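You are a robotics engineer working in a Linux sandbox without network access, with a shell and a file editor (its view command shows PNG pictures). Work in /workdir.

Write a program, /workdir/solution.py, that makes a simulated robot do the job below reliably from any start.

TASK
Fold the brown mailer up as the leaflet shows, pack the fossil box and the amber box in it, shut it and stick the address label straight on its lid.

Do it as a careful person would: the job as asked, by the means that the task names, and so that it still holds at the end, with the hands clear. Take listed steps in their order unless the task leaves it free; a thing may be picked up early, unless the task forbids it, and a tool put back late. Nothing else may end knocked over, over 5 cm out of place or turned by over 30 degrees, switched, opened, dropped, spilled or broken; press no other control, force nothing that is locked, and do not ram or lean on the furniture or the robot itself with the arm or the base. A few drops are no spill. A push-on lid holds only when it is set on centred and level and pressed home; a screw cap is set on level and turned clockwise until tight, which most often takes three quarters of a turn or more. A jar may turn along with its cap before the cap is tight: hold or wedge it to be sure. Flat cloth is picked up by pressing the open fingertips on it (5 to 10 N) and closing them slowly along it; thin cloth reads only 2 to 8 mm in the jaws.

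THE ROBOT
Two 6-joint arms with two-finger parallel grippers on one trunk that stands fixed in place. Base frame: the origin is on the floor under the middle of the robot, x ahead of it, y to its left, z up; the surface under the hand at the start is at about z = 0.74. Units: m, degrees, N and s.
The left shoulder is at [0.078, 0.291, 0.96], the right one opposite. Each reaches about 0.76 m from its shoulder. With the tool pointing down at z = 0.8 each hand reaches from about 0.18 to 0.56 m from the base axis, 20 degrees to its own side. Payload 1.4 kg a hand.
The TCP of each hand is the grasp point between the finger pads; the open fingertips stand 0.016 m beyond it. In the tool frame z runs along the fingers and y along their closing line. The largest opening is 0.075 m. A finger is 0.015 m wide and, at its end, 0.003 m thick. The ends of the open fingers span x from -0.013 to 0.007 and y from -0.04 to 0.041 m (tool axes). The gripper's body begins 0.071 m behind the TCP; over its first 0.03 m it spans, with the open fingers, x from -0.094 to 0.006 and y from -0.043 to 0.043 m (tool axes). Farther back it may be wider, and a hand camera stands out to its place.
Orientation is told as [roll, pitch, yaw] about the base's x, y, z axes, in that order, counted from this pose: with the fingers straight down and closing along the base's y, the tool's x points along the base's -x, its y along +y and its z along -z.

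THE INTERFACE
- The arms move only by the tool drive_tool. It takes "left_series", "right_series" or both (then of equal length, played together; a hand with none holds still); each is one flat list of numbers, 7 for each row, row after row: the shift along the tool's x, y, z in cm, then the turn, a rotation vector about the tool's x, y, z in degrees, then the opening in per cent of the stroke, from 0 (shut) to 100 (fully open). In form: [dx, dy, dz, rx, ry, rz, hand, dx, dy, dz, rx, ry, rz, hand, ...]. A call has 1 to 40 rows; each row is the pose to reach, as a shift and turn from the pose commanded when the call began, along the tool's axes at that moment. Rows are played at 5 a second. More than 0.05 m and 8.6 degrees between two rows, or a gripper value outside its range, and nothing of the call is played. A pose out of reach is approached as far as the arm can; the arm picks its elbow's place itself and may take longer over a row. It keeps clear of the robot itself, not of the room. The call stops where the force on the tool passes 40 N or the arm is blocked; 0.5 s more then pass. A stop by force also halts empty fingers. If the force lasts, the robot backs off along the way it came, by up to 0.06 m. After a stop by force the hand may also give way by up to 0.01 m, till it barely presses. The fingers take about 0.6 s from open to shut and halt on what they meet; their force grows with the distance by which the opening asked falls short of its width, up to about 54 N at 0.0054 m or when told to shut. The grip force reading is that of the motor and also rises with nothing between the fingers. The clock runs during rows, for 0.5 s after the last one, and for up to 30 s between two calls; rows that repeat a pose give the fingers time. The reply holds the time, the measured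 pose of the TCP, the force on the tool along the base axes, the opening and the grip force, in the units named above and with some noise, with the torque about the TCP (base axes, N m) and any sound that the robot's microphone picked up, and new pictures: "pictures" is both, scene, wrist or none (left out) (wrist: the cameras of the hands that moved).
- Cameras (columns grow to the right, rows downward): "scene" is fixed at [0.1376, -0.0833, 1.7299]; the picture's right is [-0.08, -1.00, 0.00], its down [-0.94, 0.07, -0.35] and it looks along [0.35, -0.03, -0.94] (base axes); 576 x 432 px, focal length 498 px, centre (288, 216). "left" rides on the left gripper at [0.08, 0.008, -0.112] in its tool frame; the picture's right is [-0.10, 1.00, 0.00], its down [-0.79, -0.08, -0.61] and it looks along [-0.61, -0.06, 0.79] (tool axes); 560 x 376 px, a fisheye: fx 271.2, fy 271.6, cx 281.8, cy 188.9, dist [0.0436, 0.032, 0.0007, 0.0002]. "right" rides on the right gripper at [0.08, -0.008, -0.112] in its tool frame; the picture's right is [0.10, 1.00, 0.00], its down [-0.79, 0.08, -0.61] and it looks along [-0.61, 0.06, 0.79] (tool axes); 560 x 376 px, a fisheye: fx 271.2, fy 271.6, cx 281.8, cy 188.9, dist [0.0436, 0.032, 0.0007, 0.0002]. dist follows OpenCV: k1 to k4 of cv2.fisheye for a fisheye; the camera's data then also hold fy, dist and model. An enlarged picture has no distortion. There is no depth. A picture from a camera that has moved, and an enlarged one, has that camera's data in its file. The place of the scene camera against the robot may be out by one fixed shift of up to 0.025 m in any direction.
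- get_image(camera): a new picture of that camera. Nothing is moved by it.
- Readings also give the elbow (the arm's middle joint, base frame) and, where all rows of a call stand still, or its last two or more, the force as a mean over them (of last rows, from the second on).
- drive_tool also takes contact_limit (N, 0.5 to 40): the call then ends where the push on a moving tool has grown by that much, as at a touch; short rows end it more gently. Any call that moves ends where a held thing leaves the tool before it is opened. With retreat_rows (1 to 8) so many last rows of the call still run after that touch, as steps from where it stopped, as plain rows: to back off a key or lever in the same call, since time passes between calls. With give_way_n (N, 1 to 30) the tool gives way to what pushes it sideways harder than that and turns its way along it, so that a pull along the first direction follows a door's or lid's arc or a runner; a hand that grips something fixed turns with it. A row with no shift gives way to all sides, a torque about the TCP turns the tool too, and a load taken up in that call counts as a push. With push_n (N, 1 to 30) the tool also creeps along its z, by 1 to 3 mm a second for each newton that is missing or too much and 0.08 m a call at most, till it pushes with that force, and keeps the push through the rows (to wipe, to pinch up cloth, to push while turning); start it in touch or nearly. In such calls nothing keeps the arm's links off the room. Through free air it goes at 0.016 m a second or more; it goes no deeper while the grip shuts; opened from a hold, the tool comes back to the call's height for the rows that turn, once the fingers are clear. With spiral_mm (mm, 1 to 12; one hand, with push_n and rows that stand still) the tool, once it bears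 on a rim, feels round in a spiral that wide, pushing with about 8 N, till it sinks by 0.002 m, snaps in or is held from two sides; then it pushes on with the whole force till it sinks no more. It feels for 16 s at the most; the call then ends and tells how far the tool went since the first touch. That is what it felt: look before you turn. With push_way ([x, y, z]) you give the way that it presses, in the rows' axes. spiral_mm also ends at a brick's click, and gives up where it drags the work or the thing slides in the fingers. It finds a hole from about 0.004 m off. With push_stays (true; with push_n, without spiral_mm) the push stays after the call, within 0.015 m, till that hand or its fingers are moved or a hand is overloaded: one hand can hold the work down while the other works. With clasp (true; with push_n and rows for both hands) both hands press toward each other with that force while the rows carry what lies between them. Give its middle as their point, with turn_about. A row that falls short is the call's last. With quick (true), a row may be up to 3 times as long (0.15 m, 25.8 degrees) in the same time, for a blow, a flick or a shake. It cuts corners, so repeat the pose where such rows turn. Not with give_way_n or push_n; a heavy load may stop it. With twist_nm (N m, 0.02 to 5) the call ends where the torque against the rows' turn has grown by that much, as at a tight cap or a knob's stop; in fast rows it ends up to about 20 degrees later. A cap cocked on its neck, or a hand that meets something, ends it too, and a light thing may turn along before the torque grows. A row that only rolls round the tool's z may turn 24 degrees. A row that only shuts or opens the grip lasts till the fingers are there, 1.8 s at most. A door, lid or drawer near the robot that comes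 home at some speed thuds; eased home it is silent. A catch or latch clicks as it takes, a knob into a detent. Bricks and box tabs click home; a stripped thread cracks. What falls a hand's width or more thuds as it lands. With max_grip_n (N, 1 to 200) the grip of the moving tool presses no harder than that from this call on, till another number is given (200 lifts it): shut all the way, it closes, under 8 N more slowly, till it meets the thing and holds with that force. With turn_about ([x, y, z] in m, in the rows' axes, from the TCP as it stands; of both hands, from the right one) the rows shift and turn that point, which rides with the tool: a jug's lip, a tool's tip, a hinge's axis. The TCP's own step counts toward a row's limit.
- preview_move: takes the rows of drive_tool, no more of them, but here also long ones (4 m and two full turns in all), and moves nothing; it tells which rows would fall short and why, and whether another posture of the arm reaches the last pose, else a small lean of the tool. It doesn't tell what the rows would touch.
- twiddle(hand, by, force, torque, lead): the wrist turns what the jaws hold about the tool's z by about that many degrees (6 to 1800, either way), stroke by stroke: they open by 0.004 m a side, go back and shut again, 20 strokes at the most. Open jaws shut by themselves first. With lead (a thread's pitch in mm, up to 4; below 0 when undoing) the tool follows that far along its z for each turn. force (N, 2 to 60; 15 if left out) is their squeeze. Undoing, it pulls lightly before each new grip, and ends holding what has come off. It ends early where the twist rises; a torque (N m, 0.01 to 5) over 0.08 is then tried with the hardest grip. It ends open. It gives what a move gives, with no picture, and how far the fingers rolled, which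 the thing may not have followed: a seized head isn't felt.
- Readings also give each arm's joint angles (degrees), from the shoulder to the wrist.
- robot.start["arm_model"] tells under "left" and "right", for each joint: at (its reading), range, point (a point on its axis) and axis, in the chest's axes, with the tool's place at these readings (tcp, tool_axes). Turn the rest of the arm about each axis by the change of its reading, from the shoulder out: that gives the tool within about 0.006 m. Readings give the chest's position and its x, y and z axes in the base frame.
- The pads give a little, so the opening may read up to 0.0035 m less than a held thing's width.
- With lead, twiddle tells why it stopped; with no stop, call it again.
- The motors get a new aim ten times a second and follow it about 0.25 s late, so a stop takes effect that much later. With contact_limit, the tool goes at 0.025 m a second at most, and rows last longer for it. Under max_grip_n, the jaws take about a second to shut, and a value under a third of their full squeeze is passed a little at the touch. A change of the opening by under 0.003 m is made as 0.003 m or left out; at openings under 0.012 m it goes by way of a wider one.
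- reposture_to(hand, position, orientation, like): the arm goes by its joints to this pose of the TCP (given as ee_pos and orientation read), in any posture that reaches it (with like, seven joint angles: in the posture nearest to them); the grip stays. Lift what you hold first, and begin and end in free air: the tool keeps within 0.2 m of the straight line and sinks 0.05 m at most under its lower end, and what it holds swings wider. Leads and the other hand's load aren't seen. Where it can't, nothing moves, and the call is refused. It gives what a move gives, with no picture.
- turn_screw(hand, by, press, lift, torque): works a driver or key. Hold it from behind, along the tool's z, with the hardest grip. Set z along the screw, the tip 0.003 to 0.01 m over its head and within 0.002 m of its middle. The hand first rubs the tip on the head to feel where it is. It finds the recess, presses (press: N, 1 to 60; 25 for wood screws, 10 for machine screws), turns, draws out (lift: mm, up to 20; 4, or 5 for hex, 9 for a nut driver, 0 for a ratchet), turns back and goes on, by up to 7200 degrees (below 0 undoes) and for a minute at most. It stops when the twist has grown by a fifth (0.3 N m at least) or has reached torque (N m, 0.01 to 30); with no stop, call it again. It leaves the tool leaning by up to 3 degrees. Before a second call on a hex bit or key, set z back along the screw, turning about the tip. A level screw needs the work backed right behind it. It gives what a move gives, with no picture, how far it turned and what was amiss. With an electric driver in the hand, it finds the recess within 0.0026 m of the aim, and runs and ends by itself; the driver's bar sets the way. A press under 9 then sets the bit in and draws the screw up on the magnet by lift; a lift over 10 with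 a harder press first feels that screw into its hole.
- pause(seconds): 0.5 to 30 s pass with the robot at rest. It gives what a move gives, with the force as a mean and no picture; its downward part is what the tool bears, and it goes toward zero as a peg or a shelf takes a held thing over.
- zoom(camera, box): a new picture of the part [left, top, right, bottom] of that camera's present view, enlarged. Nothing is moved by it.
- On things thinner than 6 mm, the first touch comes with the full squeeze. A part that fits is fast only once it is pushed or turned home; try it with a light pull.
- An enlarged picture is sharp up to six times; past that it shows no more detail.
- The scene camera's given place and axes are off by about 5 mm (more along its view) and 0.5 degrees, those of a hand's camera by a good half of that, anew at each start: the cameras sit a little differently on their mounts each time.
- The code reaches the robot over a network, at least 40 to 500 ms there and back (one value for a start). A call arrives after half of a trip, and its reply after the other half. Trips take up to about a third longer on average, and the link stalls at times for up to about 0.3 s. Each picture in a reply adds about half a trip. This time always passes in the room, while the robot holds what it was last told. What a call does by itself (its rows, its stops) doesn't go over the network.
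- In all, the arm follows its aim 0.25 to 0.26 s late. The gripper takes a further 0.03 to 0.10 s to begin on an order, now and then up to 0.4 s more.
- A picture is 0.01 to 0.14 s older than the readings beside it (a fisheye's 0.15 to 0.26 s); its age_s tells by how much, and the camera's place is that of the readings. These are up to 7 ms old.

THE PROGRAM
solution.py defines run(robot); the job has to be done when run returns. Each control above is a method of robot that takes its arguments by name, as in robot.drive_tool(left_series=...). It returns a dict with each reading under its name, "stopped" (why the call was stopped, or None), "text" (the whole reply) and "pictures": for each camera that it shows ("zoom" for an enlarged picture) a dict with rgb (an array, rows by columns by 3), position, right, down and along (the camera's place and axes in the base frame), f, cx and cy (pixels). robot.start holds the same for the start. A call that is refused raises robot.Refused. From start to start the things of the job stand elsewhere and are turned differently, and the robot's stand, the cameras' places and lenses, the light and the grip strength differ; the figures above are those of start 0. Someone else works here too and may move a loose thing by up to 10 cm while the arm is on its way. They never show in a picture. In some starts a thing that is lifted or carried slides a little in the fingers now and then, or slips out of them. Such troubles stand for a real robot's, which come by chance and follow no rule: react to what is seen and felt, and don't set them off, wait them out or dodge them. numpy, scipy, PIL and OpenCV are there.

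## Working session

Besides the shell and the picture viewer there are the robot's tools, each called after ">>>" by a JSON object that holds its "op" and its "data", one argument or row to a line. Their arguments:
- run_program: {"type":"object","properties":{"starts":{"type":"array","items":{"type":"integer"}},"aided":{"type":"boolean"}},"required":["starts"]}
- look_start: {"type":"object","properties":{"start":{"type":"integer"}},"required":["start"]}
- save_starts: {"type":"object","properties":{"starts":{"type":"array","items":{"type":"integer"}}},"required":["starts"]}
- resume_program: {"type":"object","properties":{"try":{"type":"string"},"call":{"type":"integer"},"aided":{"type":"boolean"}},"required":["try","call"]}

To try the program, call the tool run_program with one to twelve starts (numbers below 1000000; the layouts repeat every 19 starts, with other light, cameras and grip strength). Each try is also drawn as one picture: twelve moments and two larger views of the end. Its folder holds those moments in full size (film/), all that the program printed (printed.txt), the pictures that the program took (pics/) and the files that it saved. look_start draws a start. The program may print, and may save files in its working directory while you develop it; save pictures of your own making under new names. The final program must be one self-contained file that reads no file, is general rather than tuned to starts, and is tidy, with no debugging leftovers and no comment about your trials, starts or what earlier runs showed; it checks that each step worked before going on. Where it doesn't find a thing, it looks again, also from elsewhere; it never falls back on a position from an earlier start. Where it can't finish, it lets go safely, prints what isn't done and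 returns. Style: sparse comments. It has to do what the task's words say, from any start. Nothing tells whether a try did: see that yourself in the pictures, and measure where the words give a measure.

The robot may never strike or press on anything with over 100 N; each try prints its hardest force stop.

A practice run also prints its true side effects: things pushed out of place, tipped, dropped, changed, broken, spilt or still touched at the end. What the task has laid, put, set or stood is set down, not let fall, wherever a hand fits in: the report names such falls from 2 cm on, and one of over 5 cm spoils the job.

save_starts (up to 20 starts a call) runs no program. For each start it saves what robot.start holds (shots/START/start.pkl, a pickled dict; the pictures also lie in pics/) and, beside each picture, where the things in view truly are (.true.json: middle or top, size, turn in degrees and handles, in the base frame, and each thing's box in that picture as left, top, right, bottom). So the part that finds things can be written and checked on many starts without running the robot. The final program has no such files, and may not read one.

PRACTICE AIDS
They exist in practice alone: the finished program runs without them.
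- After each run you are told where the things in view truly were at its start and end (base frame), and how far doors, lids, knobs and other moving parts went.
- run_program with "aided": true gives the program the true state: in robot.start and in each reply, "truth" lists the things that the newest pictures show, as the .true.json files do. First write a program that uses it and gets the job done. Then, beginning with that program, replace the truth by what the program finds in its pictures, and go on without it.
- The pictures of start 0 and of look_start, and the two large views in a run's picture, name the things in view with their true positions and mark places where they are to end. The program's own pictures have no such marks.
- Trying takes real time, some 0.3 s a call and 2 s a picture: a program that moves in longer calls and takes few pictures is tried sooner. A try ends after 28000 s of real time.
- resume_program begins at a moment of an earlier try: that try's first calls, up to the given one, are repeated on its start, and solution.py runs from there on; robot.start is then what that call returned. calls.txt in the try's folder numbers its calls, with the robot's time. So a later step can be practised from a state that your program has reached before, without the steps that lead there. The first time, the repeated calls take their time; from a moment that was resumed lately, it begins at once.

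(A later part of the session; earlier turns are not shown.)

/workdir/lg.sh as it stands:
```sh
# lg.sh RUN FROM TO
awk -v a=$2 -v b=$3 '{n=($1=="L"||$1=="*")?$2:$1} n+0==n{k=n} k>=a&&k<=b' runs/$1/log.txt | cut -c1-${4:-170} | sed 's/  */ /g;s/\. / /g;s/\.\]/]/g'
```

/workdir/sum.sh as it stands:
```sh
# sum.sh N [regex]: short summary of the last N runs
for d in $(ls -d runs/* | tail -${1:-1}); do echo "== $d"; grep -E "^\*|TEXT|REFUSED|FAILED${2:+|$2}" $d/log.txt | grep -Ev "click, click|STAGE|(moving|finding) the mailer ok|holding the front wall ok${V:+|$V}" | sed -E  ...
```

>>> {"op": "run_program", "data": {
  "starts": [240,241,245,246,247,248,249,251,253,254,256,257],
  "aided": true
}}

```text
start 240: the program ran to its end; ended at 1612 s after 549 calls; force stops 0; side effects: none; picture: runs/101_start240/film.png
truly, at the start (base frame, m): brown mailer middle [0.475, -0.048, 0.741], turned -95.0 degrees; fossil box middle [0.562, 0.297, 0.753], turned -102.0 degrees; brown mailer inside top [0.479, -0.049, 0.743], turned -95.0 degrees; amber box middle [0.468, 0.318, 0.753], turned -102.0 degrees; address label middle [0.549, -0.262, 0.815], turned -97.0 degrees; brown mailer right front ear middle [0.384, -0.147, 0.741], turned to -0.0 degrees (shut 90.0, open 0.0); brown mailer front wall middle [0.392, -0.041, 0.741], turned to 0.0 degrees (shut 90.0, open 0.0); brown mailer left front ear middle [0.402, 0.064, 0.741], turned to -0.0 degrees (shut 90.0, open 0.0); brown mailer right outer wall middle [0.465, -0.163, 0.741], turned to -0.0 degrees (shut 90.0, open 0.0); brown mailer left inner wall middle [0.49, 0.132, 0.741], turned to 0.0 degrees (shut 90.0, open 0.0); brown mailer right wall top middle [0.463, -0.196, 0.741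], turned to 0.0 degrees (shut 90.0, open 0.0); brown mailer right inner wall middle [0.46, -0.228, 0.741], turned to 0.0 degrees (shut 90.0, open 0.0); brown mailer left wall top middle [0.487, 0.1, 0.741], turned to 0.0 degrees (shut 90.0, open 0.0); brown mailer left outer wall middle [0.484, 0.067, 0.741], turned to -0.0 degrees (shut 90.0, open 0.0); swap tray middle [0.515, 0.307, 0.746], turned -102.0 degrees; brown mailer right back ear middle [0.548, -0.161, 0.741], turned to 0.0 degrees (shut 90.0, open 0.0)
truly, at the end (base frame, m): brown mailer middle [0.39, 0.014, 0.741], turned -62.0 degrees; address label middle [0.402, 0.001, 0.8], turned -62.0 degrees
truly, parts that move: brown mailer right front ear turns from 90 (shut) to 0 (open) degrees: -0 at the start, -0 to 141.2 on the way, 89.5 at the end; brown mailer front wall turns from 90 (shut) to 0 (open) degrees: 0 at the start, 0 to 96.9 on the way, 89.4 at the end; brown mailer left front ear turns from 90 (shut) to 0 (open) degrees: -0 at the start, -3.3 to 145.4 on the way, 89.5 at the end; brown mailer right outer wall turns from 90 (shut) to 0 (open) degrees: -0 at the start, -0 to 90.4 on the way, 89.6 at the end; brown mailer left inner wall turns from 90 (shut) to 0 (open) degrees: 0 at the start, -4.7 to 112.1 on the way, 96.5 at the end; brown mailer right wall top turns from 90 (shut) to 0 (open) degrees: 0 at the start, -0.2 to 99.1 on the way, 80.9 at the end; brown mailer right inner wall turns from 90 (shut) to 0 (open) degrees: 0 at the start, -4.5 to 113.8 on the way, 98.3 at the end; brown mailer left wall top turns from 90 (shut) to 0 (open) degrees: 0 at the start, 0 to 98.2 on the way, 82.8 at the end

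start 241: the program ran to its end; ended at 1413 s after 518 calls; force stops 0; side effects: none; picture: runs/101_start241/film.png
truly, at the start (base frame, m): brown mailer middle [0.353, 0.064, 0.741], turned -125.0 degrees; fossil box middle [0.448, 0.352, 0.753], turned -109.0 degrees; brown mailer inside top [0.357, 0.062, 0.743], turned -125.0 degrees; amber box middle [0.357, 0.382, 0.753], turned -109.0 degrees; address label middle [0.393, -0.28, 0.815], turned -77.0 degrees; label feeder middle [0.438, -0.27, 0.777], turned -77.0 degrees; brown mailer left front ear middle [0.346, 0.198, 0.741], turned to -0.0 degrees (shut 90.0, open 0.0); brown mailer front wall middle [0.285, 0.112, 0.741], turned to 0.0 degrees (shut 90.0, open 0.0); brown mailer left outer wall middle [0.419, 0.159, 0.741], turned to -0.0 degrees (shut 90.0, open 0.0); brown mailer left wall top middle [0.438, 0.186, 0.741], turned to 0.0 degrees (shut 90.0, open 0.0); swap tray middle [0.403, 0.367, 0.746], turned -109.0 degrees; brown mailer left inner wall middle [0.456, 0.213, 0.741], turned to 0.0 degrees (shut 90.0, open 0.0); brown mailer left back ear middle [0.481, 0.105, 0.741], turned to 0.0 degrees (shut 90.0, open 0.0); yellow t-shirt middle [0.606, -0.475, 0.785], its own corners (two of the hem, then the upper outer ends) [[0.604, -0.538, 0.747], [0.601, -0.486, 0.746], [0.702, -0.419, 0.746], [0.523, -0.524, 0.746]], the middle of its top edge [0.63, -0.422, 0.761], 16% lying open; brown mailer right front ear middle [0.225, 0.024, 0.741], turned to -0.0 degrees (shut 90.0, open 0.0); washing trug middle [0.61, -0.477, 0.775], turned -90.0 degrees
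truly, at the end (base frame, m): address label middle [0.426, 0.026, 0.8], turned -62.0 degrees; swap tray middle [0.403, 0.367, 0.746], turned -109.0 degrees; label feeder middle [0.438, -0.27, 0.777], turned -77.0 degrees
truly, parts that move: brown mailer left front ear turns from 90 (shut) to 0 (open) degrees: -0 at the start, -1.2 to 143.3 on the way, 89.5 at the end; brown mailer front wall turns from 90 (shut) to 0 (open) degrees: 0 at the start, 0 to 94.7 on the way, 89.3 at the end; brown mailer left outer wall turns from 90 (shut) to 0 (open) degrees: -0 at the start, -0 to 90.4 on the way, 89.6 at the end; brown mailer left wall top turns from 90 (shut) to 0 (open) degrees: 0 at the start, -0.7 to 98 on the way, 81.3 at the end; brown mailer left inner wall turns from 90 (shut) to 0 (open) degrees: 0 at the start, -3.7 to 110.8 on the way, 97.9 at the end; brown mailer left back ear turns from 90 (shut) to 0 (open) degrees: 0 at the start, -23.2 to 144.3 on the way, 89.5 at the end; brown mailer right front ear turns from 90 (shut) to 0 (open) degrees: -0 at the start, -0 to 149 on the way, 89.5 at the end; brown mailer right outer wall turns from 90 (shut) to 0 (open) degrees: -0 at the start, -0 to 90.5 on the way, 89.5 at the end

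start 245: the program ran to its end; ended at 1469 s after 503 calls; force stops 0; side effects: none; picture: runs/101_start245/film.png
truly, at the start (base frame, m): brown mailer middle [0.281, 0.047, 0.741], turned -60.0 degrees; fossil box middle [0.377, 0.338, 0.753], turned 96.0 degrees; brown mailer inside top [0.284, 0.049, 0.743], turned -60.0 degrees; amber box middle [0.473, 0.348, 0.753], turned 96.0 degrees; address label middle [0.411, -0.274, 0.815], turned -76.0 degrees; brown mailer right front ear middle [0.263, -0.086, 0.741], turned to -0.0 degrees (shut 90.0, open 0.0); brown mailer right outer wall middle [0.339, -0.053, 0.741], turned to -0.0 degrees (shut 90.0, open 0.0); brown mailer right wall top middle [0.355, -0.081, 0.741], turned to 0.0 degrees (shut 90.0, open 0.0); brown mailer front wall middle [0.209, 0.005, 0.741], turned to 0.0 degrees (shut 90.0, open 0.0); brown mailer right inner wall middle [0.371, -0.109, 0.741], turned to 0.0 degrees (shut 90.0, open 0.0); brown mailer right back ear middle [0.405, -0.003, 0.741], turned to 0.0 degrees (shut 90.0, open 0.0); brown mailer back wall middle [0.353, 0.089, 0.741], turned to -0.0 degrees (shut 90.0, open 0.0); brown mailer left front ear middle [0.156, 0.098, 0.741], turned to -0.0 degrees (shut 90.0, open 0.0); brown mailer left back ear middle [0.299, 0.18, 0.741], turned to 0.0 degrees (shut 90.0, open 0.0); brown mailer left lid wing middle [0.376, 0.214, 0.741], turned to 0.0 degrees (shut 90.0, open 0.0); brown mailer left outer wall middle [0.223, 0.147, 0.741], turned to -0.0 degrees (shut 90.0, open 0.0)
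truly, at the end (base frame, m): brown mailer middle [0.418, 0.052, 0.741], turned -62.0 degrees; address label middle [0.435, 0.036, 0.8], turned -61.0 degrees; swap tray middle [0.424, 0.343, 0.746], turned 96.0 degrees; yellow t-shirt middle [0.556, -0.525, 0.785], its own corners (two of the hem, then the upper outer ends) [[0.554, -0.588, 0.747], [0.551, -0.536, 0.746], [0.652, -0.469, 0.746], [0.473, -0.574, 0.746]], the middle of its top edge [0.58, -0.472, 0.761], 16% lying open; washing trug middle [0.56, -0.527, 0.775], turned -90.0 degrees; label feeder middle [0.455, -0.263, 0.777], turned -76.0 degrees
truly, parts that move: brown mailer right front ear turns from 90 (shut) to 0 (open) degrees: -0 at the start, -2.7 to 147.1 on the way, 89.5 at the end; brown mailer right outer wall turns from 90 (shut) to 0 (open) degrees: -0 at the start, -0 to 90.4 on the way, 89.5 at the end; brown mailer right wall top turns from 90 (shut) to 0 (open) degrees: 0 at the start, 0 to 98.9 on the way, 90.3 at the end; brown mailer front wall turns from 90 (shut) to 0 (open) degrees: 0 at the start, 0 to 93 on the way, 89.4 at the end; brown mailer right inner wall turns from 90 (shut) to 0 (open) degrees: 0 at the start, -3.8 to 110.4 on the way, 89 at the end; brown mailer right back ear turns from 90 (shut) to 0 (open) degrees: 0 at the start, -21 to 153 on the way, 89.5 at the end; brown mailer back wall turns from 90 (shut) to 0 (open) degrees: -0 at the start, -0 to 145.3 on the way, 91 at the end; brown mailer left front ear turns from 90 (shut) to 0 (open) degrees: -0 at the start, -0 to 145.9 on the way, 89.5 at the end

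start 246: the program ran to its end; ended at 1481 s after 488 calls; force stops 0; side effects: none; picture: runs/101_start246/film.png
truly, at the start (base frame, m): brown mailer middle [0.463, -0.018, 0.741], turned -79.0 degrees; fossil box middle [0.625, 0.304, 0.753], turned -72.0 degrees; brown mailer inside top [0.467, -0.017, 0.743], turned -79.0 degrees; amber box middle [0.534, 0.275, 0.753], turned -72.0 degrees; address label middle [0.51, -0.305, 0.815], turned -104.0 degrees; brown mailer front wall middle [0.381, -0.034, 0.741], turned to 0.0 degrees (shut 90.0, open 0.0); brown mailer right front ear middle [0.402, -0.138, 0.741], turned to -0.0 degrees (shut 90.0, open 0.0); brown mailer left front ear middle [0.362, 0.071, 0.741], turned to -0.0 degrees (shut 90.0, open 0.0); brown mailer right outer wall middle [0.484, -0.132, 0.741], turned to -0.0 degrees (shut 90.0, open 0.0); brown mailer right wall top middle [0.49, -0.164, 0.741], turned to 0.0 degrees (shut 90.0, open 0.0); brown mailer right inner wall middle [0.497, -0.196, 0.741], turned to 0.0 degrees (shut 90.0, open 0.0); brown mailer left outer wall middle [0.441, 0.095, 0.741], turned to -0.0 degrees (shut 90.0, open 0.0); brown mailer left wall top middle [0.435, 0.128, 0.741], turned to 0.0 degrees (shut 90.0, open 0.0); brown mailer back wall middle [0.545, -0.002, 0.741], turned to -0.0 degrees (shut 90.0, open 0.0); brown mailer right back ear middle [0.563, -0.107, 0.741], turned to 0.0 degrees (shut 90.0, open 0.0); brown mailer left inner wall middle [0.429, 0.159, 0.741], turned to 0.0 degrees (shut 90.0, open 0.0)
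truly, at the end (base frame, m): address label middle [0.424, 0.027, 0.8], turned -60.0 degrees
truly, parts that move: brown mailer front wall turns from 90 (shut) to 0 (open) degrees: 0 at the start, 0 to 95.2 on the way, 89.4 at the end; brown mailer right front ear turns from 90 (shut) to 0 (open) degrees: -0 at the start, -0 to 147.5 on the way, 89.5 at the end; brown mailer left front ear turns from 90 (shut) to 0 (open) degrees: -0 at the start, -2.1 to 147.7 on the way, 89.5 at the end; brown mailer right outer wall turns from 90 (shut) to 0 (open) degrees: -0 at the start, -0 to 90.6 on the way, 89.6 at the end; brown mailer right wall top turns from 90 (shut) to 0 (open) degrees: 0 at the start, -0.4 to 99 on the way, 80.9 at the end; brown mailer right inner wall turns from 90 (shut) to 0 (open) degrees: 0 at the start, -4.1 to 113.2 on the way, 98.3 at the end; brown mailer left outer wall turns from 90 (shut) to 0 (open) degrees: -0 at the start, -0 to 90.5 on the way, 89.6 at the end; brown mailer left wall top turns from 90 (shut) to 0 (open) degrees: 0 at the start, 0 to 98.6 on the way, 81.9 at the end

start 247: the program ran to its end; ended at 1382 s after 492 calls; force stops 0; side effects: none; picture: runs/101_start247/film.png
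truly, at the start (base frame, m): brown mailer middle [0.432, -0.033, 0.741], turned -110.0 degrees; fossil box middle [0.532, 0.252, 0.753], turned -103.0 degrees; brown mailer inside top [0.436, -0.034, 0.743], turned -110.0 degrees; amber box middle [0.438, 0.273, 0.753], turned -103.0 degrees; address label middle [0.471, -0.367, 0.815], turned -55.0 degrees; brown mailer left front ear middle [0.39, 0.095, 0.741], turned to -0.0 degrees (shut 90.0, open 0.0); brown mailer front wall middle [0.354, -0.005, 0.741], turned to 0.0 degrees (shut 90.0, open 0.0); brown mailer left outer wall middle [0.471, 0.076, 0.741], turned to -0.0 degrees (shut 90.0, open 0.0); brown mailer left wall top middle [0.482, 0.107, 0.741], turned to 0.0 degrees (shut 90.0, open 0.0); brown mailer left inner wall middle [0.493, 0.138, 0.741], turned to 0.0 degrees (shut 90.0, open 0.0); swap tray middle [0.485, 0.262, 0.746], turned -103.0 degrees; brown mailer right front ear middle [0.319, -0.105, 0.741], turned to -0.0 degrees (shut 90.0, open 0.0); brown mailer left back ear middle [0.545, 0.04, 0.741], turned to 0.0 degrees (shut 90.0, open 0.0); brown mailer back wall middle [0.511, -0.061, 0.741], turned to -0.0 degrees (shut 90.0, open 0.0); brown mailer right outer wall middle [0.394, -0.141, 0.741], turned to -0.0 degrees (shut 90.0, open 0.0); label feeder middle [0.508, -0.341, 0.777], turned -55.0 degrees
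truly, at the end (base frame, m): brown mailer middle [0.393, -0.004, 0.741], turned -61.0 degrees; address label middle [0.404, -0.015, 0.8], turned -61.0 degrees; label feeder middle [0.508, -0.341, 0.777], turned -55.0 degrees
truly, parts that move: brown mailer left front ear turns from 90 (shut) to 0 (open) degrees: -0 at the start, -2 to 146.8 on the way, 89.5 at the end; brown mailer front wall turns from 90 (shut) to 0 (open) degrees: 0 at the start, 0 to 96.4 on the way, 89.3 at the end; brown mailer left outer wall turns from 90 (shut) to 0 (open) degrees: -0 at the start, -0 to 90.5 on the way, 89.6 at the end; brown mailer left wall top turns from 90 (shut) to 0 (open) degrees: 0 at the start, 0 to 98.5 on the way, 81.3 at the end; brown mailer left inner wall turns from 90 (shut) to 0 (open) degrees: 0 at the start, -3.5 to 112.3 on the way, 97.9 at the end; brown mailer right front ear turns from 90 (shut) to 0 (open) degrees: -0 at the start, -0 to 149 on the way, 89.5 at the end; brown mailer left back ear turns from 90 (shut) to 0 (open) degrees: 0 at the start, -21.8 to 154.4 on the way, 89.5 at the end; brown mailer back wall turns from 90 (shut) to 0 (open) degrees: -0 at the start, -0 to 145.7 on the way, 91.1 at the end

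start 248: the program ran to its end; ended at 1391 s after 482 calls; force stops 1, the hardest at 40 N; side effects: none; picture: runs/101_start248/film.png
truly, at the start (base frame, m): brown mailer middle [0.402, 0.004, 0.741], turned -125.0 degrees; fossil box middle [0.434, 0.348, 0.753], turned 109.0 degrees; brown mailer inside top [0.405, 0.002, 0.743], turned -125.0 degrees; amber box middle [0.525, 0.379, 0.753], turned 109.0 degrees; address label middle [0.468, -0.306, 0.815], turned -56.0 degrees; label feeder middle [0.506, -0.281, 0.777], turned -56.0 degrees; yellow t-shirt middle [0.656, -0.475, 0.785], its own corners (two of the hem, then the upper outer ends) [[0.654, -0.538, 0.747], [0.651, -0.486, 0.746], [0.752, -0.419, 0.746], [0.573, -0.524, 0.746]], the middle of its top edge [0.68, -0.422, 0.761], 16% lying open; washing trug middle [0.66, -0.477, 0.775], turned -90.0 degrees; swap tray middle [0.48, 0.363, 0.746], turned 109.0 degrees; brown mailer right lid wing middle [0.482, -0.17, 0.741], turned to 0.0 degrees (shut 90.0, open 0.0); brown mailer right inner wall middle [0.298, -0.143, 0.741], turned to 0.0 degrees (shut 90.0, open 0.0); brown mailer right back ear middle [0.408, -0.13, 0.741], turned to 0.0 degrees (shut 90.0, open 0.0); brown mailer right wall top middle [0.317, -0.117, 0.741], turned to 0.0 degrees (shut 90.0, open 0.0); brown mailer right outer wall middle [0.336, -0.09, 0.741], turned to -0.0 degrees (shut 90.0, open 0.0)
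truly, at the end (base frame, m): brown mailer middle [0.411, 0.01, 0.741], turned -61.0 degrees; address label middle [0.429, -0.004, 0.8], turned -61.0 degrees; swap tray middle [0.48, 0.363, 0.746], turned 109.0 degrees
truly, parts that move: brown mailer right lid wing turns from 90 (shut) to 0 (open) degrees: 0 at the start, -0.2 to 153.7 on the way, 91.9 at the end; brown mailer right inner wall turns from 90 (shut) to 0 (open) degrees: 0 at the start, -3.8 to 112.3 on the way, 98.8 at the end; brown mailer right back ear turns from 90 (shut) to 0 (open) degrees: 0 at the start, -26.8 to 155.7 on the way, 90 at the end; brown mailer right wall top turns from 90 (shut) to 0 (open) degrees: 0 at the start, 0 to 98.7 on the way, 80.4 at the end; brown mailer right outer wall turns from 90 (shut) to 0 (open) degrees: -0 at the start, -0 to 90.6 on the way, 89.6 at the end; brown mailer left front ear turns from 90 (shut) to 0 (open) degrees: -0 at the start, -0 to 143.4 on the way, 89.5 at the end; brown mailer left wall top turns from 90 (shut) to 0 (open) degrees: 0 at the start, -0.2 to 99 on the way, 81.3 at the end; brown mailer left outer wall turns from 90 (shut) to 0 (open) degrees: -0 at the start, -0.1 to 90.5 on the way, 89.6 at the end

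start 249: the program ran to its end; ended at 1663 s after 538 calls; force stops 0; side effects: none; picture: runs/101_start249/film.png
truly, at the start (base frame, m): brown mailer middle [0.372, 0.057, 0.741], turned -115.0 degrees; fossil box middle [0.441, 0.336, 0.753], turned -99.0 degrees; brown mailer inside top [0.376, 0.055, 0.743], turned -115.0 degrees; amber box middle [0.346, 0.351, 0.753], turned -99.0 degrees; address label middle [0.432, -0.24, 0.815], turned -81.0 degrees; brown mailer right wall top middle [0.31, -0.078, 0.741], turned to 0.0 degrees (shut 90.0, open 0.0); brown mailer right inner wall middle [0.296, -0.107, 0.741], turned to 0.0 degrees (shut 90.0, open 0.0); brown mailer right outer wall middle [0.324, -0.048, 0.741], turned to -0.0 degrees (shut 90.0, open 0.0); brown mailer right back ear middle [0.402, -0.074, 0.741], turned to 0.0 degrees (shut 90.0, open 0.0); brown mailer right front ear middle [0.253, -0.005, 0.741], turned to -0.0 degrees (shut 90.0, open 0.0); brown mailer left front ear middle [0.342, 0.187, 0.741], turned to -0.0 degrees (shut 90.0, open 0.0); brown mailer right lid wing middle [0.482, -0.1, 0.741], turned to 0.0 degrees (shut 90.0, open 0.0); brown mailer back wall middle [0.448, 0.021, 0.741], turned to -0.0 degrees (shut 90.0, open 0.0); swap tray middle [0.394, 0.343, 0.746], turned -99.0 degrees; brown mailer left wall top middle [0.435, 0.191, 0.741], turned to 0.0 degrees (shut 90.0, open 0.0); brown mailer left outer wall middle [0.421, 0.161, 0.741], turned to -0.0 degrees (shut 90.0, open 0.0)
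truly, at the end (base frame, m): address label middle [0.426, 0.06, 0.8], turned -57.0 degrees; swap tray middle [0.394, 0.344, 0.746], turned -99.0 degrees; yellow t-shirt middle [0.606, -0.475, 0.785], its own corners (two of the hem, then the upper outer ends) [[0.604, -0.538, 0.747], [0.601, -0.486, 0.746], [0.702, -0.419, 0.746], [0.523, -0.524, 0.746]], the middle of its top edge [0.63, -0.422, 0.761], 16% lying open
truly, parts that move: brown mailer right wall top turns from 90 (shut) to 0 (open) degrees: 0 at the start, -0.2 to 99.2 on the way, 80.8 at the end; brown mailer right inner wall turns from 90 (shut) to 0 (open) degrees: 0 at the start, -4.6 to 111 on the way, 98.4 at the end; brown mailer right outer wall turns from 90 (shut) to 0 (open) degrees: -0 at the start, -0 to 90.4 on the way, 89.6 at the end; brown mailer right back ear turns from 90 (shut) to 0 (open) degrees: 0 at the start, -23.8 to 153.5 on the way, 89.5 at the end; brown mailer right front ear turns from 90 (shut) to 0 (open) degrees: -0 at the start, -0 to 148 on the way, 89.5 at the end; brown mailer left front ear turns from 90 (shut) to 0 (open) degrees: -0 at the start, -1.7 to 151.6 on the way, 89.5 at the end; brown mailer right lid wing turns from 90 (shut) to 0 (open) degrees: 0 at the start, -4.1 to 158.4 on the way, 94.8 at the end; brown mailer back wall turns from 90 (shut) to 0 (open) degrees: -0 at the start, -0 to 146.4 on the way, 91 at the end

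start 251: the program ran to its end; ended at 1422 s after 527 calls; force stops 0; side effects: none; picture: runs/101_start251/film.png
truly, at the start (base frame, m): brown mailer middle [0.25, 0.08, 0.741], turned -114.0 degrees; fossil box middle [0.328, 0.365, 0.753], turned 96.0 degrees; brown mailer inside top [0.254, 0.078, 0.743], turned -114.0 degrees; amber box middle [0.423, 0.376, 0.753], turned 96.0 degrees; address label middle [0.345, -0.302, 0.815], turned -98.0 degrees; brown mailer right back ear middle [0.281, -0.051, 0.741], turned to 0.0 degrees (shut 90.0, open 0.0); brown mailer left inner wall middle [0.324, 0.244, 0.741], turned to 0.0 degrees (shut 90.0, open 0.0); brown mailer left wall top middle [0.311, 0.215, 0.741], turned to 0.0 degrees (shut 90.0, open 0.0); brown mailer right outer wall middle [0.203, -0.026, 0.741], turned to -0.0 degrees (shut 90.0, open 0.0); brown mailer back wall middle [0.326, 0.045, 0.741], turned to -0.0 degrees (shut 90.0, open 0.0); brown mailer right wall top middle [0.189, -0.056, 0.741], turned to 0.0 degrees (shut 90.0, open 0.0); brown mailer right lid wing middle [0.362, -0.076, 0.741], turned to 0.0 degrees (shut 90.0, open 0.0); brown mailer left outer wall middle [0.298, 0.185, 0.741], turned to -0.0 degrees (shut 90.0, open 0.0); swap tray middle [0.375, 0.37, 0.746], turned 96.0 degrees; brown mailer right inner wall middle [0.176, -0.085, 0.741], turned to 0.0 degrees (shut 90.0, open 0.0); brown mailer left front ear middle [0.219, 0.21, 0.741], turned to -0.0 degrees (shut 90.0, open 0.0)
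truly, at the end (base frame, m): brown mailer middle [0.409, 0.021, 0.741], turned -60.0 degrees; address label middle [0.425, 0.004, 0.8], turned -60.0 degrees; swap tray middle [0.375, 0.37, 0.746], turned 96.0 degrees; label feeder middle [0.39, -0.308, 0.777], turned -98.0 degrees; yellow t-shirt middle [0.556, -0.475, 0.785], its own corners (two of the hem, then the upper outer ends) [[0.554, -0.538, 0.747], [0.551, -0.486, 0.746], [0.652, -0.419, 0.746], [0.473, -0.524, 0.746]], the middle of its top edge [0.58, -0.422, 0.761], 16% lying open; washing trug middle [0.56, -0.477, 0.775], turned -90.0 degrees
truly, parts that move: brown mailer right back ear turns from 90 (shut) to 0 (open) degrees: 0 at the start, -20.3 to 151.3 on the way, 89.5 at the end; brown mailer left inner wall turns from 90 (shut) to 0 (open) degrees: 0 at the start, -3.3 to 111.2 on the way, 98.8 at the end; brown mailer left wall top turns from 90 (shut) to 0 (open) degrees: 0 at the start, -0.3 to 99 on the way, 80.4 at the end; brown mailer right outer wall turns from 90 (shut) to 0 (open) degrees: -0 at the start, -0 to 90.6 on the way, 89.6 at the end; brown mailer back wall turns from 90 (shut) to 0 (open) degrees: -0 at the start, -0 to 145 on the way, 91.1 at the end; brown mailer right wall top turns from 90 (shut) to 0 (open) degrees: 0 at the start, 0 to 96 on the way, 81.2 at the end; brown mailer right lid wing turns from 90 (shut) to 0 (open) degrees: 0 at the start, 0 to 150.4 on the way, 89.9 at the end; brown mailer left outer wall turns from 90 (shut) to 0 (open) degrees: -0 at the start, -0 to 90.5 on the way, 89.6 at the end
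packing the amber box: the fingers hold 0.0 mm

start 253: the program ran to its end; ended at 1514 s after 507 calls; force stops 0; side effects: none; picture: runs/101_start253/film.png
truly, at the start (base frame, m): brown mailer middle [0.313, 0.094, 0.741], turned -62.0 degrees; fossil box middle [0.307, 0.371, 0.753], turned 81.0 degrees; brown mailer inside top [0.316, 0.096, 0.743], turned -62.0 degrees; amber box middle [0.402, 0.355, 0.753], turned 81.0 degrees; address label middle [0.344, -0.268, 0.815], turned -69.0 degrees; brown mailer right front ear middle [0.291, -0.038, 0.741], turned to -0.0 degrees (shut 90.0, open 0.0); brown mailer left back ear middle [0.335, 0.226, 0.741], turned to 0.0 degrees (shut 90.0, open 0.0); brown mailer left wall top middle [0.242, 0.225, 0.741], turned to 0.0 degrees (shut 90.0, open 0.0); brown mailer front wall middle [0.239, 0.055, 0.741], turned to 0.0 degrees (shut 90.0, open 0.0); brown mailer left inner wall middle [0.227, 0.253, 0.741], turned to 0.0 degrees (shut 90.0, open 0.0); brown mailer left outer wall middle [0.258, 0.196, 0.741], turned to -0.0 degrees (shut 90.0, open 0.0); brown mailer right outer wall middle [0.367, -0.008, 0.741], turned to -0.0 degrees (shut 90.0, open 0.0); brown mailer left lid wing middle [0.413, 0.257, 0.741], turned to 0.0 degrees (shut 90.0, open 0.0); brown mailer right wall top middle [0.383, -0.037, 0.741], turned to 0.0 degrees (shut 90.0, open 0.0); swap tray middle [0.354, 0.363, 0.746], turned 81.0 degrees; brown mailer right inner wall middle [0.398, -0.065, 0.741], turned to 0.0 degrees (shut 90.0, open 0.0)
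truly, at the end (base frame, m): brown mailer middle [0.416, 0.048, 0.741], turned -62.0 degrees; address label middle [0.432, 0.035, 0.8], turned -62.0 degrees; swap tray middle [0.355, 0.365, 0.746], turned 82.0 degrees; label feeder middle [0.386, -0.252, 0.777], turned -69.0 degrees; yellow t-shirt middle [0.556, -0.475, 0.785], its own corners (two of the hem, then the upper outer ends) [[0.554, -0.538, 0.747], [0.551, -0.486, 0.746], [0.652, -0.419, 0.746], [0.473, -0.524, 0.746]], the middle of its top edge [0.58, -0.422, 0.761], 16% lying open; washing trug middle [0.56, -0.477, 0.775], turned -90.0 degrees
truly, parts that move: brown mailer right front ear turns from 90 (shut) to 0 (open) degrees: -0 at the start, -1.4 to 147.4 on the way, 89.5 at the end; brown mailer left back ear turns from 90 (shut) to 0 (open) degrees: 0 at the start, -22.7 to 131.3 on the way, 89.5 at the end; brown mailer left wall top turns from 90 (shut) to 0 (open) degrees: 0 at the start, -0.3 to 99.2 on the way, 82.5 at the end; brown mailer front wall turns from 90 (shut) to 0 (open) degrees: 0 at the start, 0 to 94.9 on the way, 89.4 at the end; brown mailer left inner wall turns from 90 (shut) to 0 (open) degrees: 0 at the start, -2.8 to 114 on the way, 96.8 at the end; brown mailer left outer wall turns from 90 (shut) to 0 (open) degrees: -0 at the start, -0 to 90.4 on the way, 89.6 at the end; brown mailer right outer wall turns from 90 (shut) to 0 (open) degrees: -0 at the start, -0 to 90.4 on the way, 89.6 at the end; brown mailer left lid wing turns from 90 (shut) to 0 (open) degrees: 0 at the start, -0.1 to 151.1 on the way, 90.3 at the end

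start 254: the program ran to its end; ended at 1446 s after 500 calls; force stops 0; side effects: none; picture: runs/101_start254/film.png
truly, at the start (base frame, m): brown mailer middle [0.242, -0.012, 0.741], turned -76.0 degrees; fossil box middle [0.417, 0.287, 0.753], turned 159.0 degrees; brown mailer inside top [0.246, -0.011, 0.743], turned -76.0 degrees; amber box middle [0.451, 0.376, 0.753], turned 159.0 degrees; address label middle [0.383, -0.359, 0.815], turned -83.0 degrees; brown mailer right back ear middle [0.348, -0.094, 0.741], turned to 0.0 degrees (shut 90.0, open 0.0); brown mailer right outer wall middle [0.271, -0.124, 0.741], turned to -0.0 degrees (shut 90.0, open 0.0); brown mailer right wall top middle [0.279, -0.155, 0.741], turned to 0.0 degrees (shut 90.0, open 0.0); brown mailer right inner wall middle [0.287, -0.187, 0.741], turned to 0.0 degrees (shut 90.0, open 0.0); brown mailer left back ear middle [0.295, 0.112, 0.741], turned to 0.0 degrees (shut 90.0, open 0.0); brown mailer right lid wing middle [0.427, -0.063, 0.741], turned to 0.0 degrees (shut 90.0, open 0.0); brown mailer left lid wing middle [0.379, 0.123, 0.741], turned to 0.0 degrees (shut 90.0, open 0.0); brown mailer right front ear middle [0.189, -0.135, 0.741], turned to -0.0 degrees (shut 90.0, open 0.0); brown mailer back wall middle [0.323, 0.009, 0.741], turned to -0.0 degrees (shut 90.0, open 0.0); brown mailer left inner wall middle [0.197, 0.163, 0.741], turned to 0.0 degrees (shut 90.0, open 0.0); swap tray middle [0.434, 0.332, 0.746], turned 159.0 degrees
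truly, at the end (base frame, m): address label middle [0.416, 0.03, 0.8], turned -60.0 degrees; label feeder middle [0.428, -0.354, 0.777], turned -83.0 degrees; yellow t-shirt middle [0.556, -0.525, 0.785], its own corners (two of the hem, then the upper outer ends) [[0.554, -0.588, 0.747], [0.551, -0.536, 0.746], [0.652, -0.469, 0.746], [0.473, -0.574, 0.746]], the middle of its top edge [0.58, -0.472, 0.761], 16% lying open; swap tray middle [0.434, 0.332, 0.746], turned 159.0 degrees; washing trug middle [0.56, -0.527, 0.775], turned -90.0 degrees
truly, parts that move: brown mailer right back ear turns from 90 (shut) to 0 (open) degrees: 0 at the start, -21.2 to 163.3 on the way, 89.5 at the end; brown mailer right outer wall turns from 90 (shut) to 0 (open) degrees: -0 at the start, -0 to 90.5 on the way, 89.6 at the end; brown mailer right wall top turns from 90 (shut) to 0 (open) degrees: 0 at the start, -0.1 to 98.9 on the way, 80.7 at the end; brown mailer right inner wall turns from 90 (shut) to 0 (open) degrees: 0 at the start, -3.4 to 111.5 on the way, 98.5 at the end; brown mailer left back ear turns from 90 (shut) to 0 (open) degrees: 0 at the start, -21.2 to 148.3 on the way, 89.5 at the end; brown mailer right lid wing turns from 90 (shut) to 0 (open) degrees: 0 at the start, -4.7 to 155.2 on the way, 92.8 at the end; brown mailer left lid wing turns from 90 (shut) to 0 (open) degrees: 0 at the start, -0.6 to 154.3 on the way, 92.3 at the end; brown mailer right front ear turns from 90 (shut) to 0 (open) degrees: -0 at the start, -0 to 149.8 on the way, 89.5 at the end

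start 256: the program ran to its end; ended at 1613 s after 530 calls; force stops 0; side effects: none; picture: runs/101_start256/film.png
truly, at the start (base frame, m): brown mailer middle [0.462, 0.128, 0.741], turned -85.0 degrees; fossil box middle [0.604, 0.326, 0.753], turned -169.0 degrees; brown mailer inside top [0.466, 0.129, 0.743], turned -85.0 degrees; amber box middle [0.586, 0.42, 0.753], turned -169.0 degrees; address label middle [0.502, -0.253, 0.815], turned -50.0 degrees; brown mailer left front ear middle [0.371, 0.228, 0.741], turned to -0.0 degrees (shut 90.0, open 0.0); brown mailer right front ear middle [0.388, 0.016, 0.741], turned to -0.0 degrees (shut 90.0, open 0.0); brown mailer left wall top middle [0.45, 0.276, 0.741], turned to 0.0 degrees (shut 90.0, open 0.0); brown mailer left inner wall middle [0.447, 0.308, 0.741], turned to 0.0 degrees (shut 90.0, open 0.0); brown mailer left outer wall middle [0.452, 0.244, 0.741], turned to -0.0 degrees (shut 90.0, open 0.0); brown mailer front wall middle [0.379, 0.122, 0.741], turned to 0.0 degrees (shut 90.0, open 0.0); brown mailer right inner wall middle [0.476, -0.052, 0.741], turned to 0.0 degrees (shut 90.0, open 0.0); brown mailer right wall top middle [0.474, -0.019, 0.741], turned to 0.0 degrees (shut 90.0, open 0.0); brown mailer right outer wall middle [0.471, 0.013, 0.741], turned to -0.0 degrees (shut 90.0, open 0.0); brown mailer left back ear middle [0.535, 0.241, 0.741], turned to 0.0 degrees (shut 90.0, open 0.0); label feeder middle [0.537, -0.224, 0.777], turned -50.0 degrees
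truly, at the end (base frame, m): address label middle [0.431, 0.042, 0.8], turned -59.0 degrees
truly, parts that move: brown mailer left front ear turns from 90 (shut) to 0 (open) degrees: -0 at the start, -1.4 to 143.9 on the way, 89.5 at the end; brown mailer right front ear turns from 90 (shut) to 0 (open) degrees: -0 at the start, -0 to 154.6 on the way, 89.5 at the end; brown mailer left wall top turns from 90 (shut) to 0 (open) degrees: 0 at the start, 0 to 98.6 on the way, 81.9 at the end; brown mailer left inner wall turns from 90 (shut) to 0 (open) degrees: 0 at the start, -2 to 111.5 on the way, 97.3 at the end; brown mailer left outer wall turns from 90 (shut) to 0 (open) degrees: -0 at the start, -0 to 90.5 on the way, 89.6 at the end; brown mailer front wall turns from 90 (shut) to 0 (open) degrees: 0 at the start, 0 to 95 on the way, 89.3 at the end; brown mailer right inner wall turns from 90 (shut) to 0 (open) degrees: 0 at the start, -3.4 to 112.7 on the way, 85.5 at the end; brown mailer right wall top turns from 90 (shut) to 0 (open) degrees: 0 at the start, -0.2 to 99 on the way, 93.8 at the end

start 257: the program ran to its end; ended at 1456 s after 479 calls; force stops 0; side effects: none; picture: runs/101_start257/film.png
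truly, at the start (base frame, m): brown mailer middle [0.338, 0.067, 0.741], turned -110.0 degrees; fossil box middle [0.455, 0.383, 0.753], turned -79.0 degrees; brown mailer inside top [0.342, 0.065, 0.743], turned -110.0 degrees; amber box middle [0.361, 0.365, 0.753], turned -79.0 degrees; address label middle [0.397, -0.241, 0.815], turned -89.0 degrees; brown mailer right front ear middle [0.225, -0.005, 0.741], turned to -0.0 degrees (shut 90.0, open 0.0); brown mailer right outer wall middle [0.299, -0.042, 0.741], turned to -0.0 degrees (shut 90.0, open 0.0); brown mailer right wall top middle [0.288, -0.073, 0.741], turned to 0.0 degrees (shut 90.0, open 0.0); brown mailer left front ear middle [0.296, 0.194, 0.741], turned to -0.0 degrees (shut 90.0, open 0.0); brown mailer right inner wall middle [0.277, -0.103, 0.741], turned to 0.0 degrees (shut 90.0, open 0.0); brown mailer front wall middle [0.26, 0.095, 0.741], turned to 0.0 degrees (shut 90.0, open 0.0); brown mailer right back ear middle [0.379, -0.061, 0.741], turned to 0.0 degrees (shut 90.0, open 0.0); brown mailer left inner wall middle [0.399, 0.237, 0.741], turned to 0.0 degrees (shut 90.0, open 0.0); brown mailer left wall top middle [0.388, 0.206, 0.741], turned to 0.0 degrees (shut 90.0, open 0.0); brown mailer left outer wall middle [0.377, 0.176, 0.741], turned to -0.0 degrees (shut 90.0, open 0.0); brown mailer back wall middle [0.417, 0.039, 0.741], turned to -0.0 degrees (shut 90.0, open 0.0)
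truly, at the end (base frame, m): brown mailer middle [0.413, 0.071, 0.741], turned -62.0 degrees; address label middle [0.428, 0.061, 0.8], turned -62.0 degrees; swap tray middle [0.408, 0.374, 0.746], turned -79.0 degrees; yellow t-shirt middle [0.556, -0.475, 0.785], its own corners (two of the hem, then the upper outer ends) [[0.554, -0.538, 0.747], [0.551, -0.486, 0.746], [0.652, -0.419, 0.746], [0.473, -0.524, 0.746]], the middle of its top edge [0.58, -0.422, 0.761], 16% lying open; washing trug middle [0.56, -0.477, 0.775], turned -90.0 degrees
truly, parts that move: brown mailer right front ear turns from 90 (shut) to 0 (open) degrees: -0 at the start, -1.7 to 147.3 on the way, 89.5 at the end; brown mailer right outer wall turns from 90 (shut) to 0 (open) degrees: -0 at the start, -0 to 90.5 on the way, 89.6 at the end; brown mailer right wall top turns from 90 (shut) to 0 (open) degrees: 0 at the start, 0 to 99 on the way, 81.5 at the end; brown mailer left front ear turns from 90 (shut) to 0 (open) degrees: -0 at the start, -0 to 148.4 on the way, 89.5 at the end; brown mailer right inner wall turns from 90 (shut) to 0 (open) degrees: 0 at the start, -3.1 to 112.9 on the way, 97.7 at the end; brown mailer front wall turns from 90 (shut) to 0 (open) degrees: 0 at the start, 0 to 93.1 on the way, 89.4 at the end; brown mailer right back ear turns from 90 (shut) to 0 (open) degrees: 0 at the start, -23 to 150.1 on the way, 89.5 at the end; brown mailer left inner wall turns from 90 (shut) to 0 (open) degrees: 0 at the start, -2.4 to 112.9 on the way, 98.6 at the end
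```

```bash
cd /workdir && V=" ok " W=200 bash sum.sh 12; for d in runs/101_*; do echo $d $(grep -c "flick<loosen" $d/log.txt); done | tr '\n' ' '
```

```text
== runs/101_start240
* 195 folding in the left back ear NOT OK [439 18 14] back=66(65) earBL=82(85) wingL=5 earBR=-6(-7)
 TEXT ['stopped in row 8 (left hand): the held thing left the tool; ']
* 508 sticking the label on NOT OK [401 15 28] 
* ALL DONE 548 1611.9
* truth 
== runs/101_start241
* ALL DONE 517 1413.2
* truth 
== runs/101_start245
 TEXT ['stopped in row 8 (right hand): the held thing left the tool; ']
* ALL DONE 502 1468.4
* truth 
== runs/101_start246
* ALL DONE 487 1480.8
* truth 
== runs/101_start247
 TEXT ['stopped in row 8 (left hand): the held thing left the tool; ']
 TEXT ['stopped in row 8 (right hand): the held thing left the tool; ']
* ALL DONE 491 1382.4
* truth 
== runs/101_start248
 TEXT ['stopped in row 8 (right hand): the held thing left the tool; ']
 TEXT ['stopped in row 3 (left hand): the force on the tool passed its limit at 40 N ; ']
 TEXT ['stopped in row 8 (left hand): the held thing left the tool; ']
 L 359 left FAILED 15/0.23 amber box [404 50 -5] err [ -14.6 1.3 -269.3] tip [0 0 0] 
* ALL DONE 481 1390.9
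* truth 
== runs/101_start249
 TEXT ['stopped in row 8 (right hand): the held thing left the tool; ']
* 413 folding the right wing NOT OK [400 27 -18] lid=3(2) wingR=58
* 445 folding the left wing NOT OK [400 25 -21] wingL=64 wingR=95(95)
* ALL DONE 537 1662.5
* truth 
== runs/101_start251
 TEXT ['stopped in row 8 (right hand): the held thing left the tool; ']
 TEXT ['stopped in row 8 (left hand): the held thing left the tool; ']
 TEXT ['heard: thud', 'stopped in row 23 (left hand): the held thing left the tool; ']
* TROUBLE 379 packing the amber box : the fingers hold 0.0 mm ['step', 'put_box']
* ALL DONE 526 1421.7
* truth 
== runs/101_start253
 TEXT ['stopped in row 8 (right hand): the held thing left the tool; ']
 TEXT ['stopped in row 8 (left hand): the held thing left the tool; ']
* ALL DONE 506 1513.9
* truth 
== runs/101_start254
 TEXT ['stopped in row 8 (right hand): the held thing left the tool; ']
* ALL DONE 499 1445.3
* truth 
== runs/101_start256
 TEXT ['stopped in row 8 (left hand): the held thing left the tool; ']
 TEXT ['stopped in row 8 (right hand): the held thing left the tool; ']
* 399 folding the right wing NOT OK [386 89 12] lid=3(2) wingR=52
* 437 folding the left wing NOT OK [398 78 0] lid=4(2) wingL=54 wingR=95(96)
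* ALL DONE 529 1612.7
* truth 
== runs/101_start257
 TEXT ['stopped in row 8 (right hand): the held thing left the tool; ']
 TEXT ['stopped in row 8 (left hand): the held thing left the tool; ']
* ALL DONE 478 1455.8
* truth 
runs/101_start240 0 runs/101_start241 0 runs/101_start245 0 runs/101_start246 0 runs/101_start247 0 runs/101_start248 0 runs/101_start249 0 runs/101_start251 0 runs/101_start253 0 runs/101_start254 0 runs/101_start256 0 runs/101_start257 0 
```

```bash
cd /workdir && bash lg.sh 101_start251 366 402 190; echo; bash lg.sh 101_start240 482 532 170
```

```text
 L 367 scene 103/0.78 amber box [420 367 -85] err [ -3.4 -8.5 -271.1] 
 368 take_box<step l [ 8 375 90] err [ 1 -1.8 2 ] F [-0.1 0.3 -0.8] w 71.7
 L 369 left 47/0.68 amber box [420 367 -85] err [ -3.1 -8.7 -271.1] tip [-0.1 -0 0.1] 
 370 take_box<step l [ 8 375 45] err [ 0.2 1.4 -0.4] F [ 0 -0.2 0.1] w 71.7
 L 371 left 56/0.76 amber box [420 367 -85] err [ -2.9 -9 -271.1] tip [ 0.4 -0.4 0.4] 
 372 take_box<step l [ 8 375 10] err [-2.2 1.5 -1.4] F [ 0.3 -0.3 -1.6] w 71.5
 373 take_box<step l [ 8 375 9] err [-1.9 1.4 -0.5] F [ 0.3 -0.3 -2 ] w 45.1
 374 take_box<step l [ 8 375 30] err [ 2.5 2.4 -1.4] F [-0.4 -0.3 0.9] w 45.1
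 375 take_box<step l [ 4 351 195] err [ 2.7 3.8 -2.2] F [-0.4 -0.5 0.9] w 45.1
 TEXT ['heard: thud', 'stopped in row 23 (left hand): the held thing left the tool; the commanded pose is now the measured one']
 379 put_box<step l [-45 170 185] err [ 0.5 2.2 -1.2] F [-0.6 -0.4 0.8] w 0.0
* TROUBLE 379 packing the amber box : the fingers hold 0.0 mm ['step', 'put_box']
 380 withdraw<recover l [-45 170 185] err [-0.2 2.5 -2.8] F [-0.9 -0.3 1.7] w 25.9
 381 withdraw<recover l [-65 170 250] err [2.4 0.1 0.8] F [-0.5 -0.1 0.2] w 25.9
 L 383 scene 201/0.48 [374 0 -5] err [-10.7 -3.7 -1.2] 
 L 385 scene 210/0.50 [375 0 -5] err [-10.2 -3.6 -1.2] 
 L 387 scene 95/0.76 amber box [350 176 -6] err [ -8.6 -5.9 -271.8] 
 388 take_box<step l [-46 173 90] err [-0.6 1.9 -1.2] F [-0.5 -0.4 1 ] w 72.0
 L 389 left 60/0.85 amber box [350 176 -6] err [ -8.7 -5.6 -271.7] tip [ 1.6 -1.1 1.4] 
 390 take_box<step l [-46 173 45] err [-0.5 -0.1 -0.6] F [-0.1 0 0.5] w 72.0
 L 391 left 64/0.85 amber box [350 176 -6] err [ -8.6 -5.7 -271.7] tip [ 1.8 -0.5 1.4] 
 392 take_box<step l [-46 173 10] err [-0.6 0 3.5] F [ 2.5 0.4 -7.2] w 71.7
 393 take_box<step l [-46 173 9] err [-0.4 -1.4 1.9] F [ 1.5 0.5 -5 ] w 46.2
 394 take_box<step l [-46 173 30] err [ 1.6 -2.4 1.2] F [ 0.2 0.4 -0.7] w 46.2
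 395 take_box<step l [-32 218 195] err [1 1.8 0.2] F [-0.4 -0.5 0.3] w 46.2
 396 put_box<step l [-45 170 185] err [-1.2 -1 1.8] F [ 1 0.1 -1.5] w 46.2
 397 put_box<step l [-20 31 90] err [-2.3 -0.4 -0.6] F [ 0.5 0.1 -0.2] w 46.2
 L 398 left 196/0.51 [375 0 -5] err [-9.8 -3.6 -1.2] tip [-1.7 -0.9 0.2] 
 399 put_box<step l [-3 31 12] err [ 0.9 -1.5 3.1] F [ 0.7 -0.1 -1.8] w 46.2
 400 put_box<step l [-3 31 6] err [ 1.2 -2 7.3] F [ 2.1 -0.7 -6.8] w 46.1
 401 put_box<step l [-3 31 6] err [ 0.3 -1 3.1] F [ 0.9 -0.3 -3.1] w 51.0
 402 put_box<step l [-25 22 90] err [ 2.5 -1.1 -0.7] F [-0.9 0.3 1.2] w 51.0

 L 482 scene 177/1.00 address label [ 559 -261 -7] err [ 9.6 1.2 -0 ] 
 483 take_label<step r [ -29 -293 123] err [ 3.9 -0.2 3.6] F [-2.4 0.7 1.1] w 60.0
 L 484 right 68/0.89 address label [ 559 -262 -7] err [ 9.5 0.4 -0 ] tip [-0.6 2 -2.3] 
 485 take_label<step r [ -30 -294 67] err [-0.8 1.7 1 ] F [ 2.9 -1.3 -2.3] w 60.0
 L 486 right 44/0.56 address label [ 558 -261 -7] err [ 9.3 0.6 -0 ] tip [-0.1 -0.2 -0.1] 
 487 take_label<step r [ -17 -303 68] err [ 0.2 0.7 -0.9] F [-0.9 0.2 0.7] w 60.0
 L 488 right 53/0.62 address label [ 558 -261 -7] err [ 9.1 0.7 -0 ] tip [-0.2 -0.5 -0.1] 
 489 take_label<step r [ -14 -304 80] err [ 3.5 -0.4 3.1] F [-2.6 0.9 1.2] w 0.0
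 490 take_label<step r [ -10 -307 176] err [-1.6 0.7 -1.1] F [ 1.9 -0.8 -0.9] w 0.0
 491 lay_label<step r [ -0 -20 166] err [1.6 2.7 2.7] F [-0.2 -0.4 -0.1] w 0.0
 L 492 right 128/0.54 [403 17 29] err [11.7 1.8 -0.5] tip [-0 -1.6 2.7] 
 493 lay_label<step r [ -0 -20 118] err [-0.4 0.3 1.5] F [ 1.3 0.3 -1.2] w 0.0
 L 494 right 124/0.45 [402 17 28] err [11.4 2 -0.5] tip [-0.2 -0.6 0.6] 
 495 lay_label<step r [-17 -20 69] err [-7.1 -0.5 -6.4] F [ 1.2 0.1 -1.5] w 0.0
 496 press_down<lay_label l [ 32 7 101] err [-1.2 0.2 -1.9] F [0.2 0.4 0.7] w 0.0
 L 497 left 117/0.44 [401 16 29] err - tip [2.3 1.7 1.5] 
 498 press_down<lay_label l [32 7 78] err [-0.9 0.4 -0.9] F [0.1 0.1 0.3] w 0.0
 499 press_down<lay_label l [32 7 63] err [-1.1 0.3 0.3] F [ 0.1 -0.1 -0.2] w 0.0
 500 bear<press_down l [32 7 61] err [-0.3 0.6 1.7] F [-0 -0.7 -7.9] w 0.0
 501 lay_label<step r [-17 -20 69] err [-2.6 -0.4 0.5] F [ 2.8 0.8 -2.7] w 15.0
 502 lay_label<step r [-57 -20 94] err [-22.5 -1.1 -18 ] F [0 0.2 0.2] w 15.0
 L 505 scene 287/0.50 [401 15 28] err [10.1 0.2 0.4] 
 L 507 scene 292/0.51 [401 15 28] err [10.2 -0.3 0.5] 
* 508 sticking the label on NOT OK [401 15 28] 
 L 510 scene 177/1.00 address label [ 565 -261 -6] err [10.6 0.7 0.3] 
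 511 take_label<step r [ -22 -298 123] err [-0.2 -0.5 0.7] F [ 0.7 -0.2 -0.5] w 59.8
 L 512 right 73/0.96 address label [ 564 -262 -6] err [10.2 -0.4 0.3] tip [ 0.8 1.4 -0 ] 
 513 take_label<step r [ -23 -299 67] err [-1.4 0.4 -1.3] F [ 0.8 -0.3 -0.4] w 59.8
 L 514 right 46/0.58 address label [ 564 -262 -6] err [ 9.8 -0.2 0.3] tip [-0.1 -0.3 -0.2] 
 515 take_label<step r [ -10 -307 68] err [-2.1 -0.1 -0.6] F [ 2.2 -0.6 -1.5] w 59.8
 L 516 right 53/0.60 address label [ 563 -262 -6] err [ 9.4 -0.1 0.3] tip [-0 -0.3 0 ] 
 517 take_label<step r [ -7 -309 80] err [ 0.2 -1.7 -1.5] F [-2.4 1.2 1.7] w 0.2
 518 take_label<step r [ -3 -312 176] err [-1.3 1.7 0.9] F [ 3.4 -1.5 -1.9] w 0.2
 519 lay_label<step r [ -0 -20 166] err [ 1.1 1.6 -1.6] F [-1.9 -0.8 1.6] w 0.2
 L 520 right 117/0.48 [401 15 28] err - tip [ 0.4 -0.3 0.6] 
 521 lay_label<step r [ -0 -20 118] err [-1.6 2.4 -0.7] F [ 0.3 -0.4 -0.1] w 0.2
 L 522 right 135/0.55 [400 16 28] err - tip [-0.4 -1.3 0.7] 
 523 lay_label<step r [-17 -20 69] err [ 0.4 -0.4 0.2] F [-0.2 0 -1.4] w 0.2
 524 press_down<lay_label l [ 32 7 101] err [-0.6 0.6 -1.8] F [0.1 0.3 0.6] w 0.0
 L 525 left 105/0.42 [400 15 28] err - tip [1.8 1.5 1.2] 
 526 press_down<lay_label l [32 7 78] err [-0.8 1.3 -1.7] F [0.1 0 0.4] w 0.0
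 527 press_down<lay_label l [32 7 63] err [-1.2 1.5 0.4] F [ 0.1 -0.6 -0.5] w 0.0
 528 bear<press_down l [32 7 61] err [-0.4 1.6 1.9] F [-0.1 -1 -8.2] w 0.0
 529 lay_label<step r [-17 -20 69] err [-0.4 1.7 -0.6] F [-0.7 -0.5 0.7] w 15.2
 530 lay_label<step r [-57 -20 94] err [-18.9 -1.2 -15.1] F [ 0.1 0.4 -0.5] w 15.2
```

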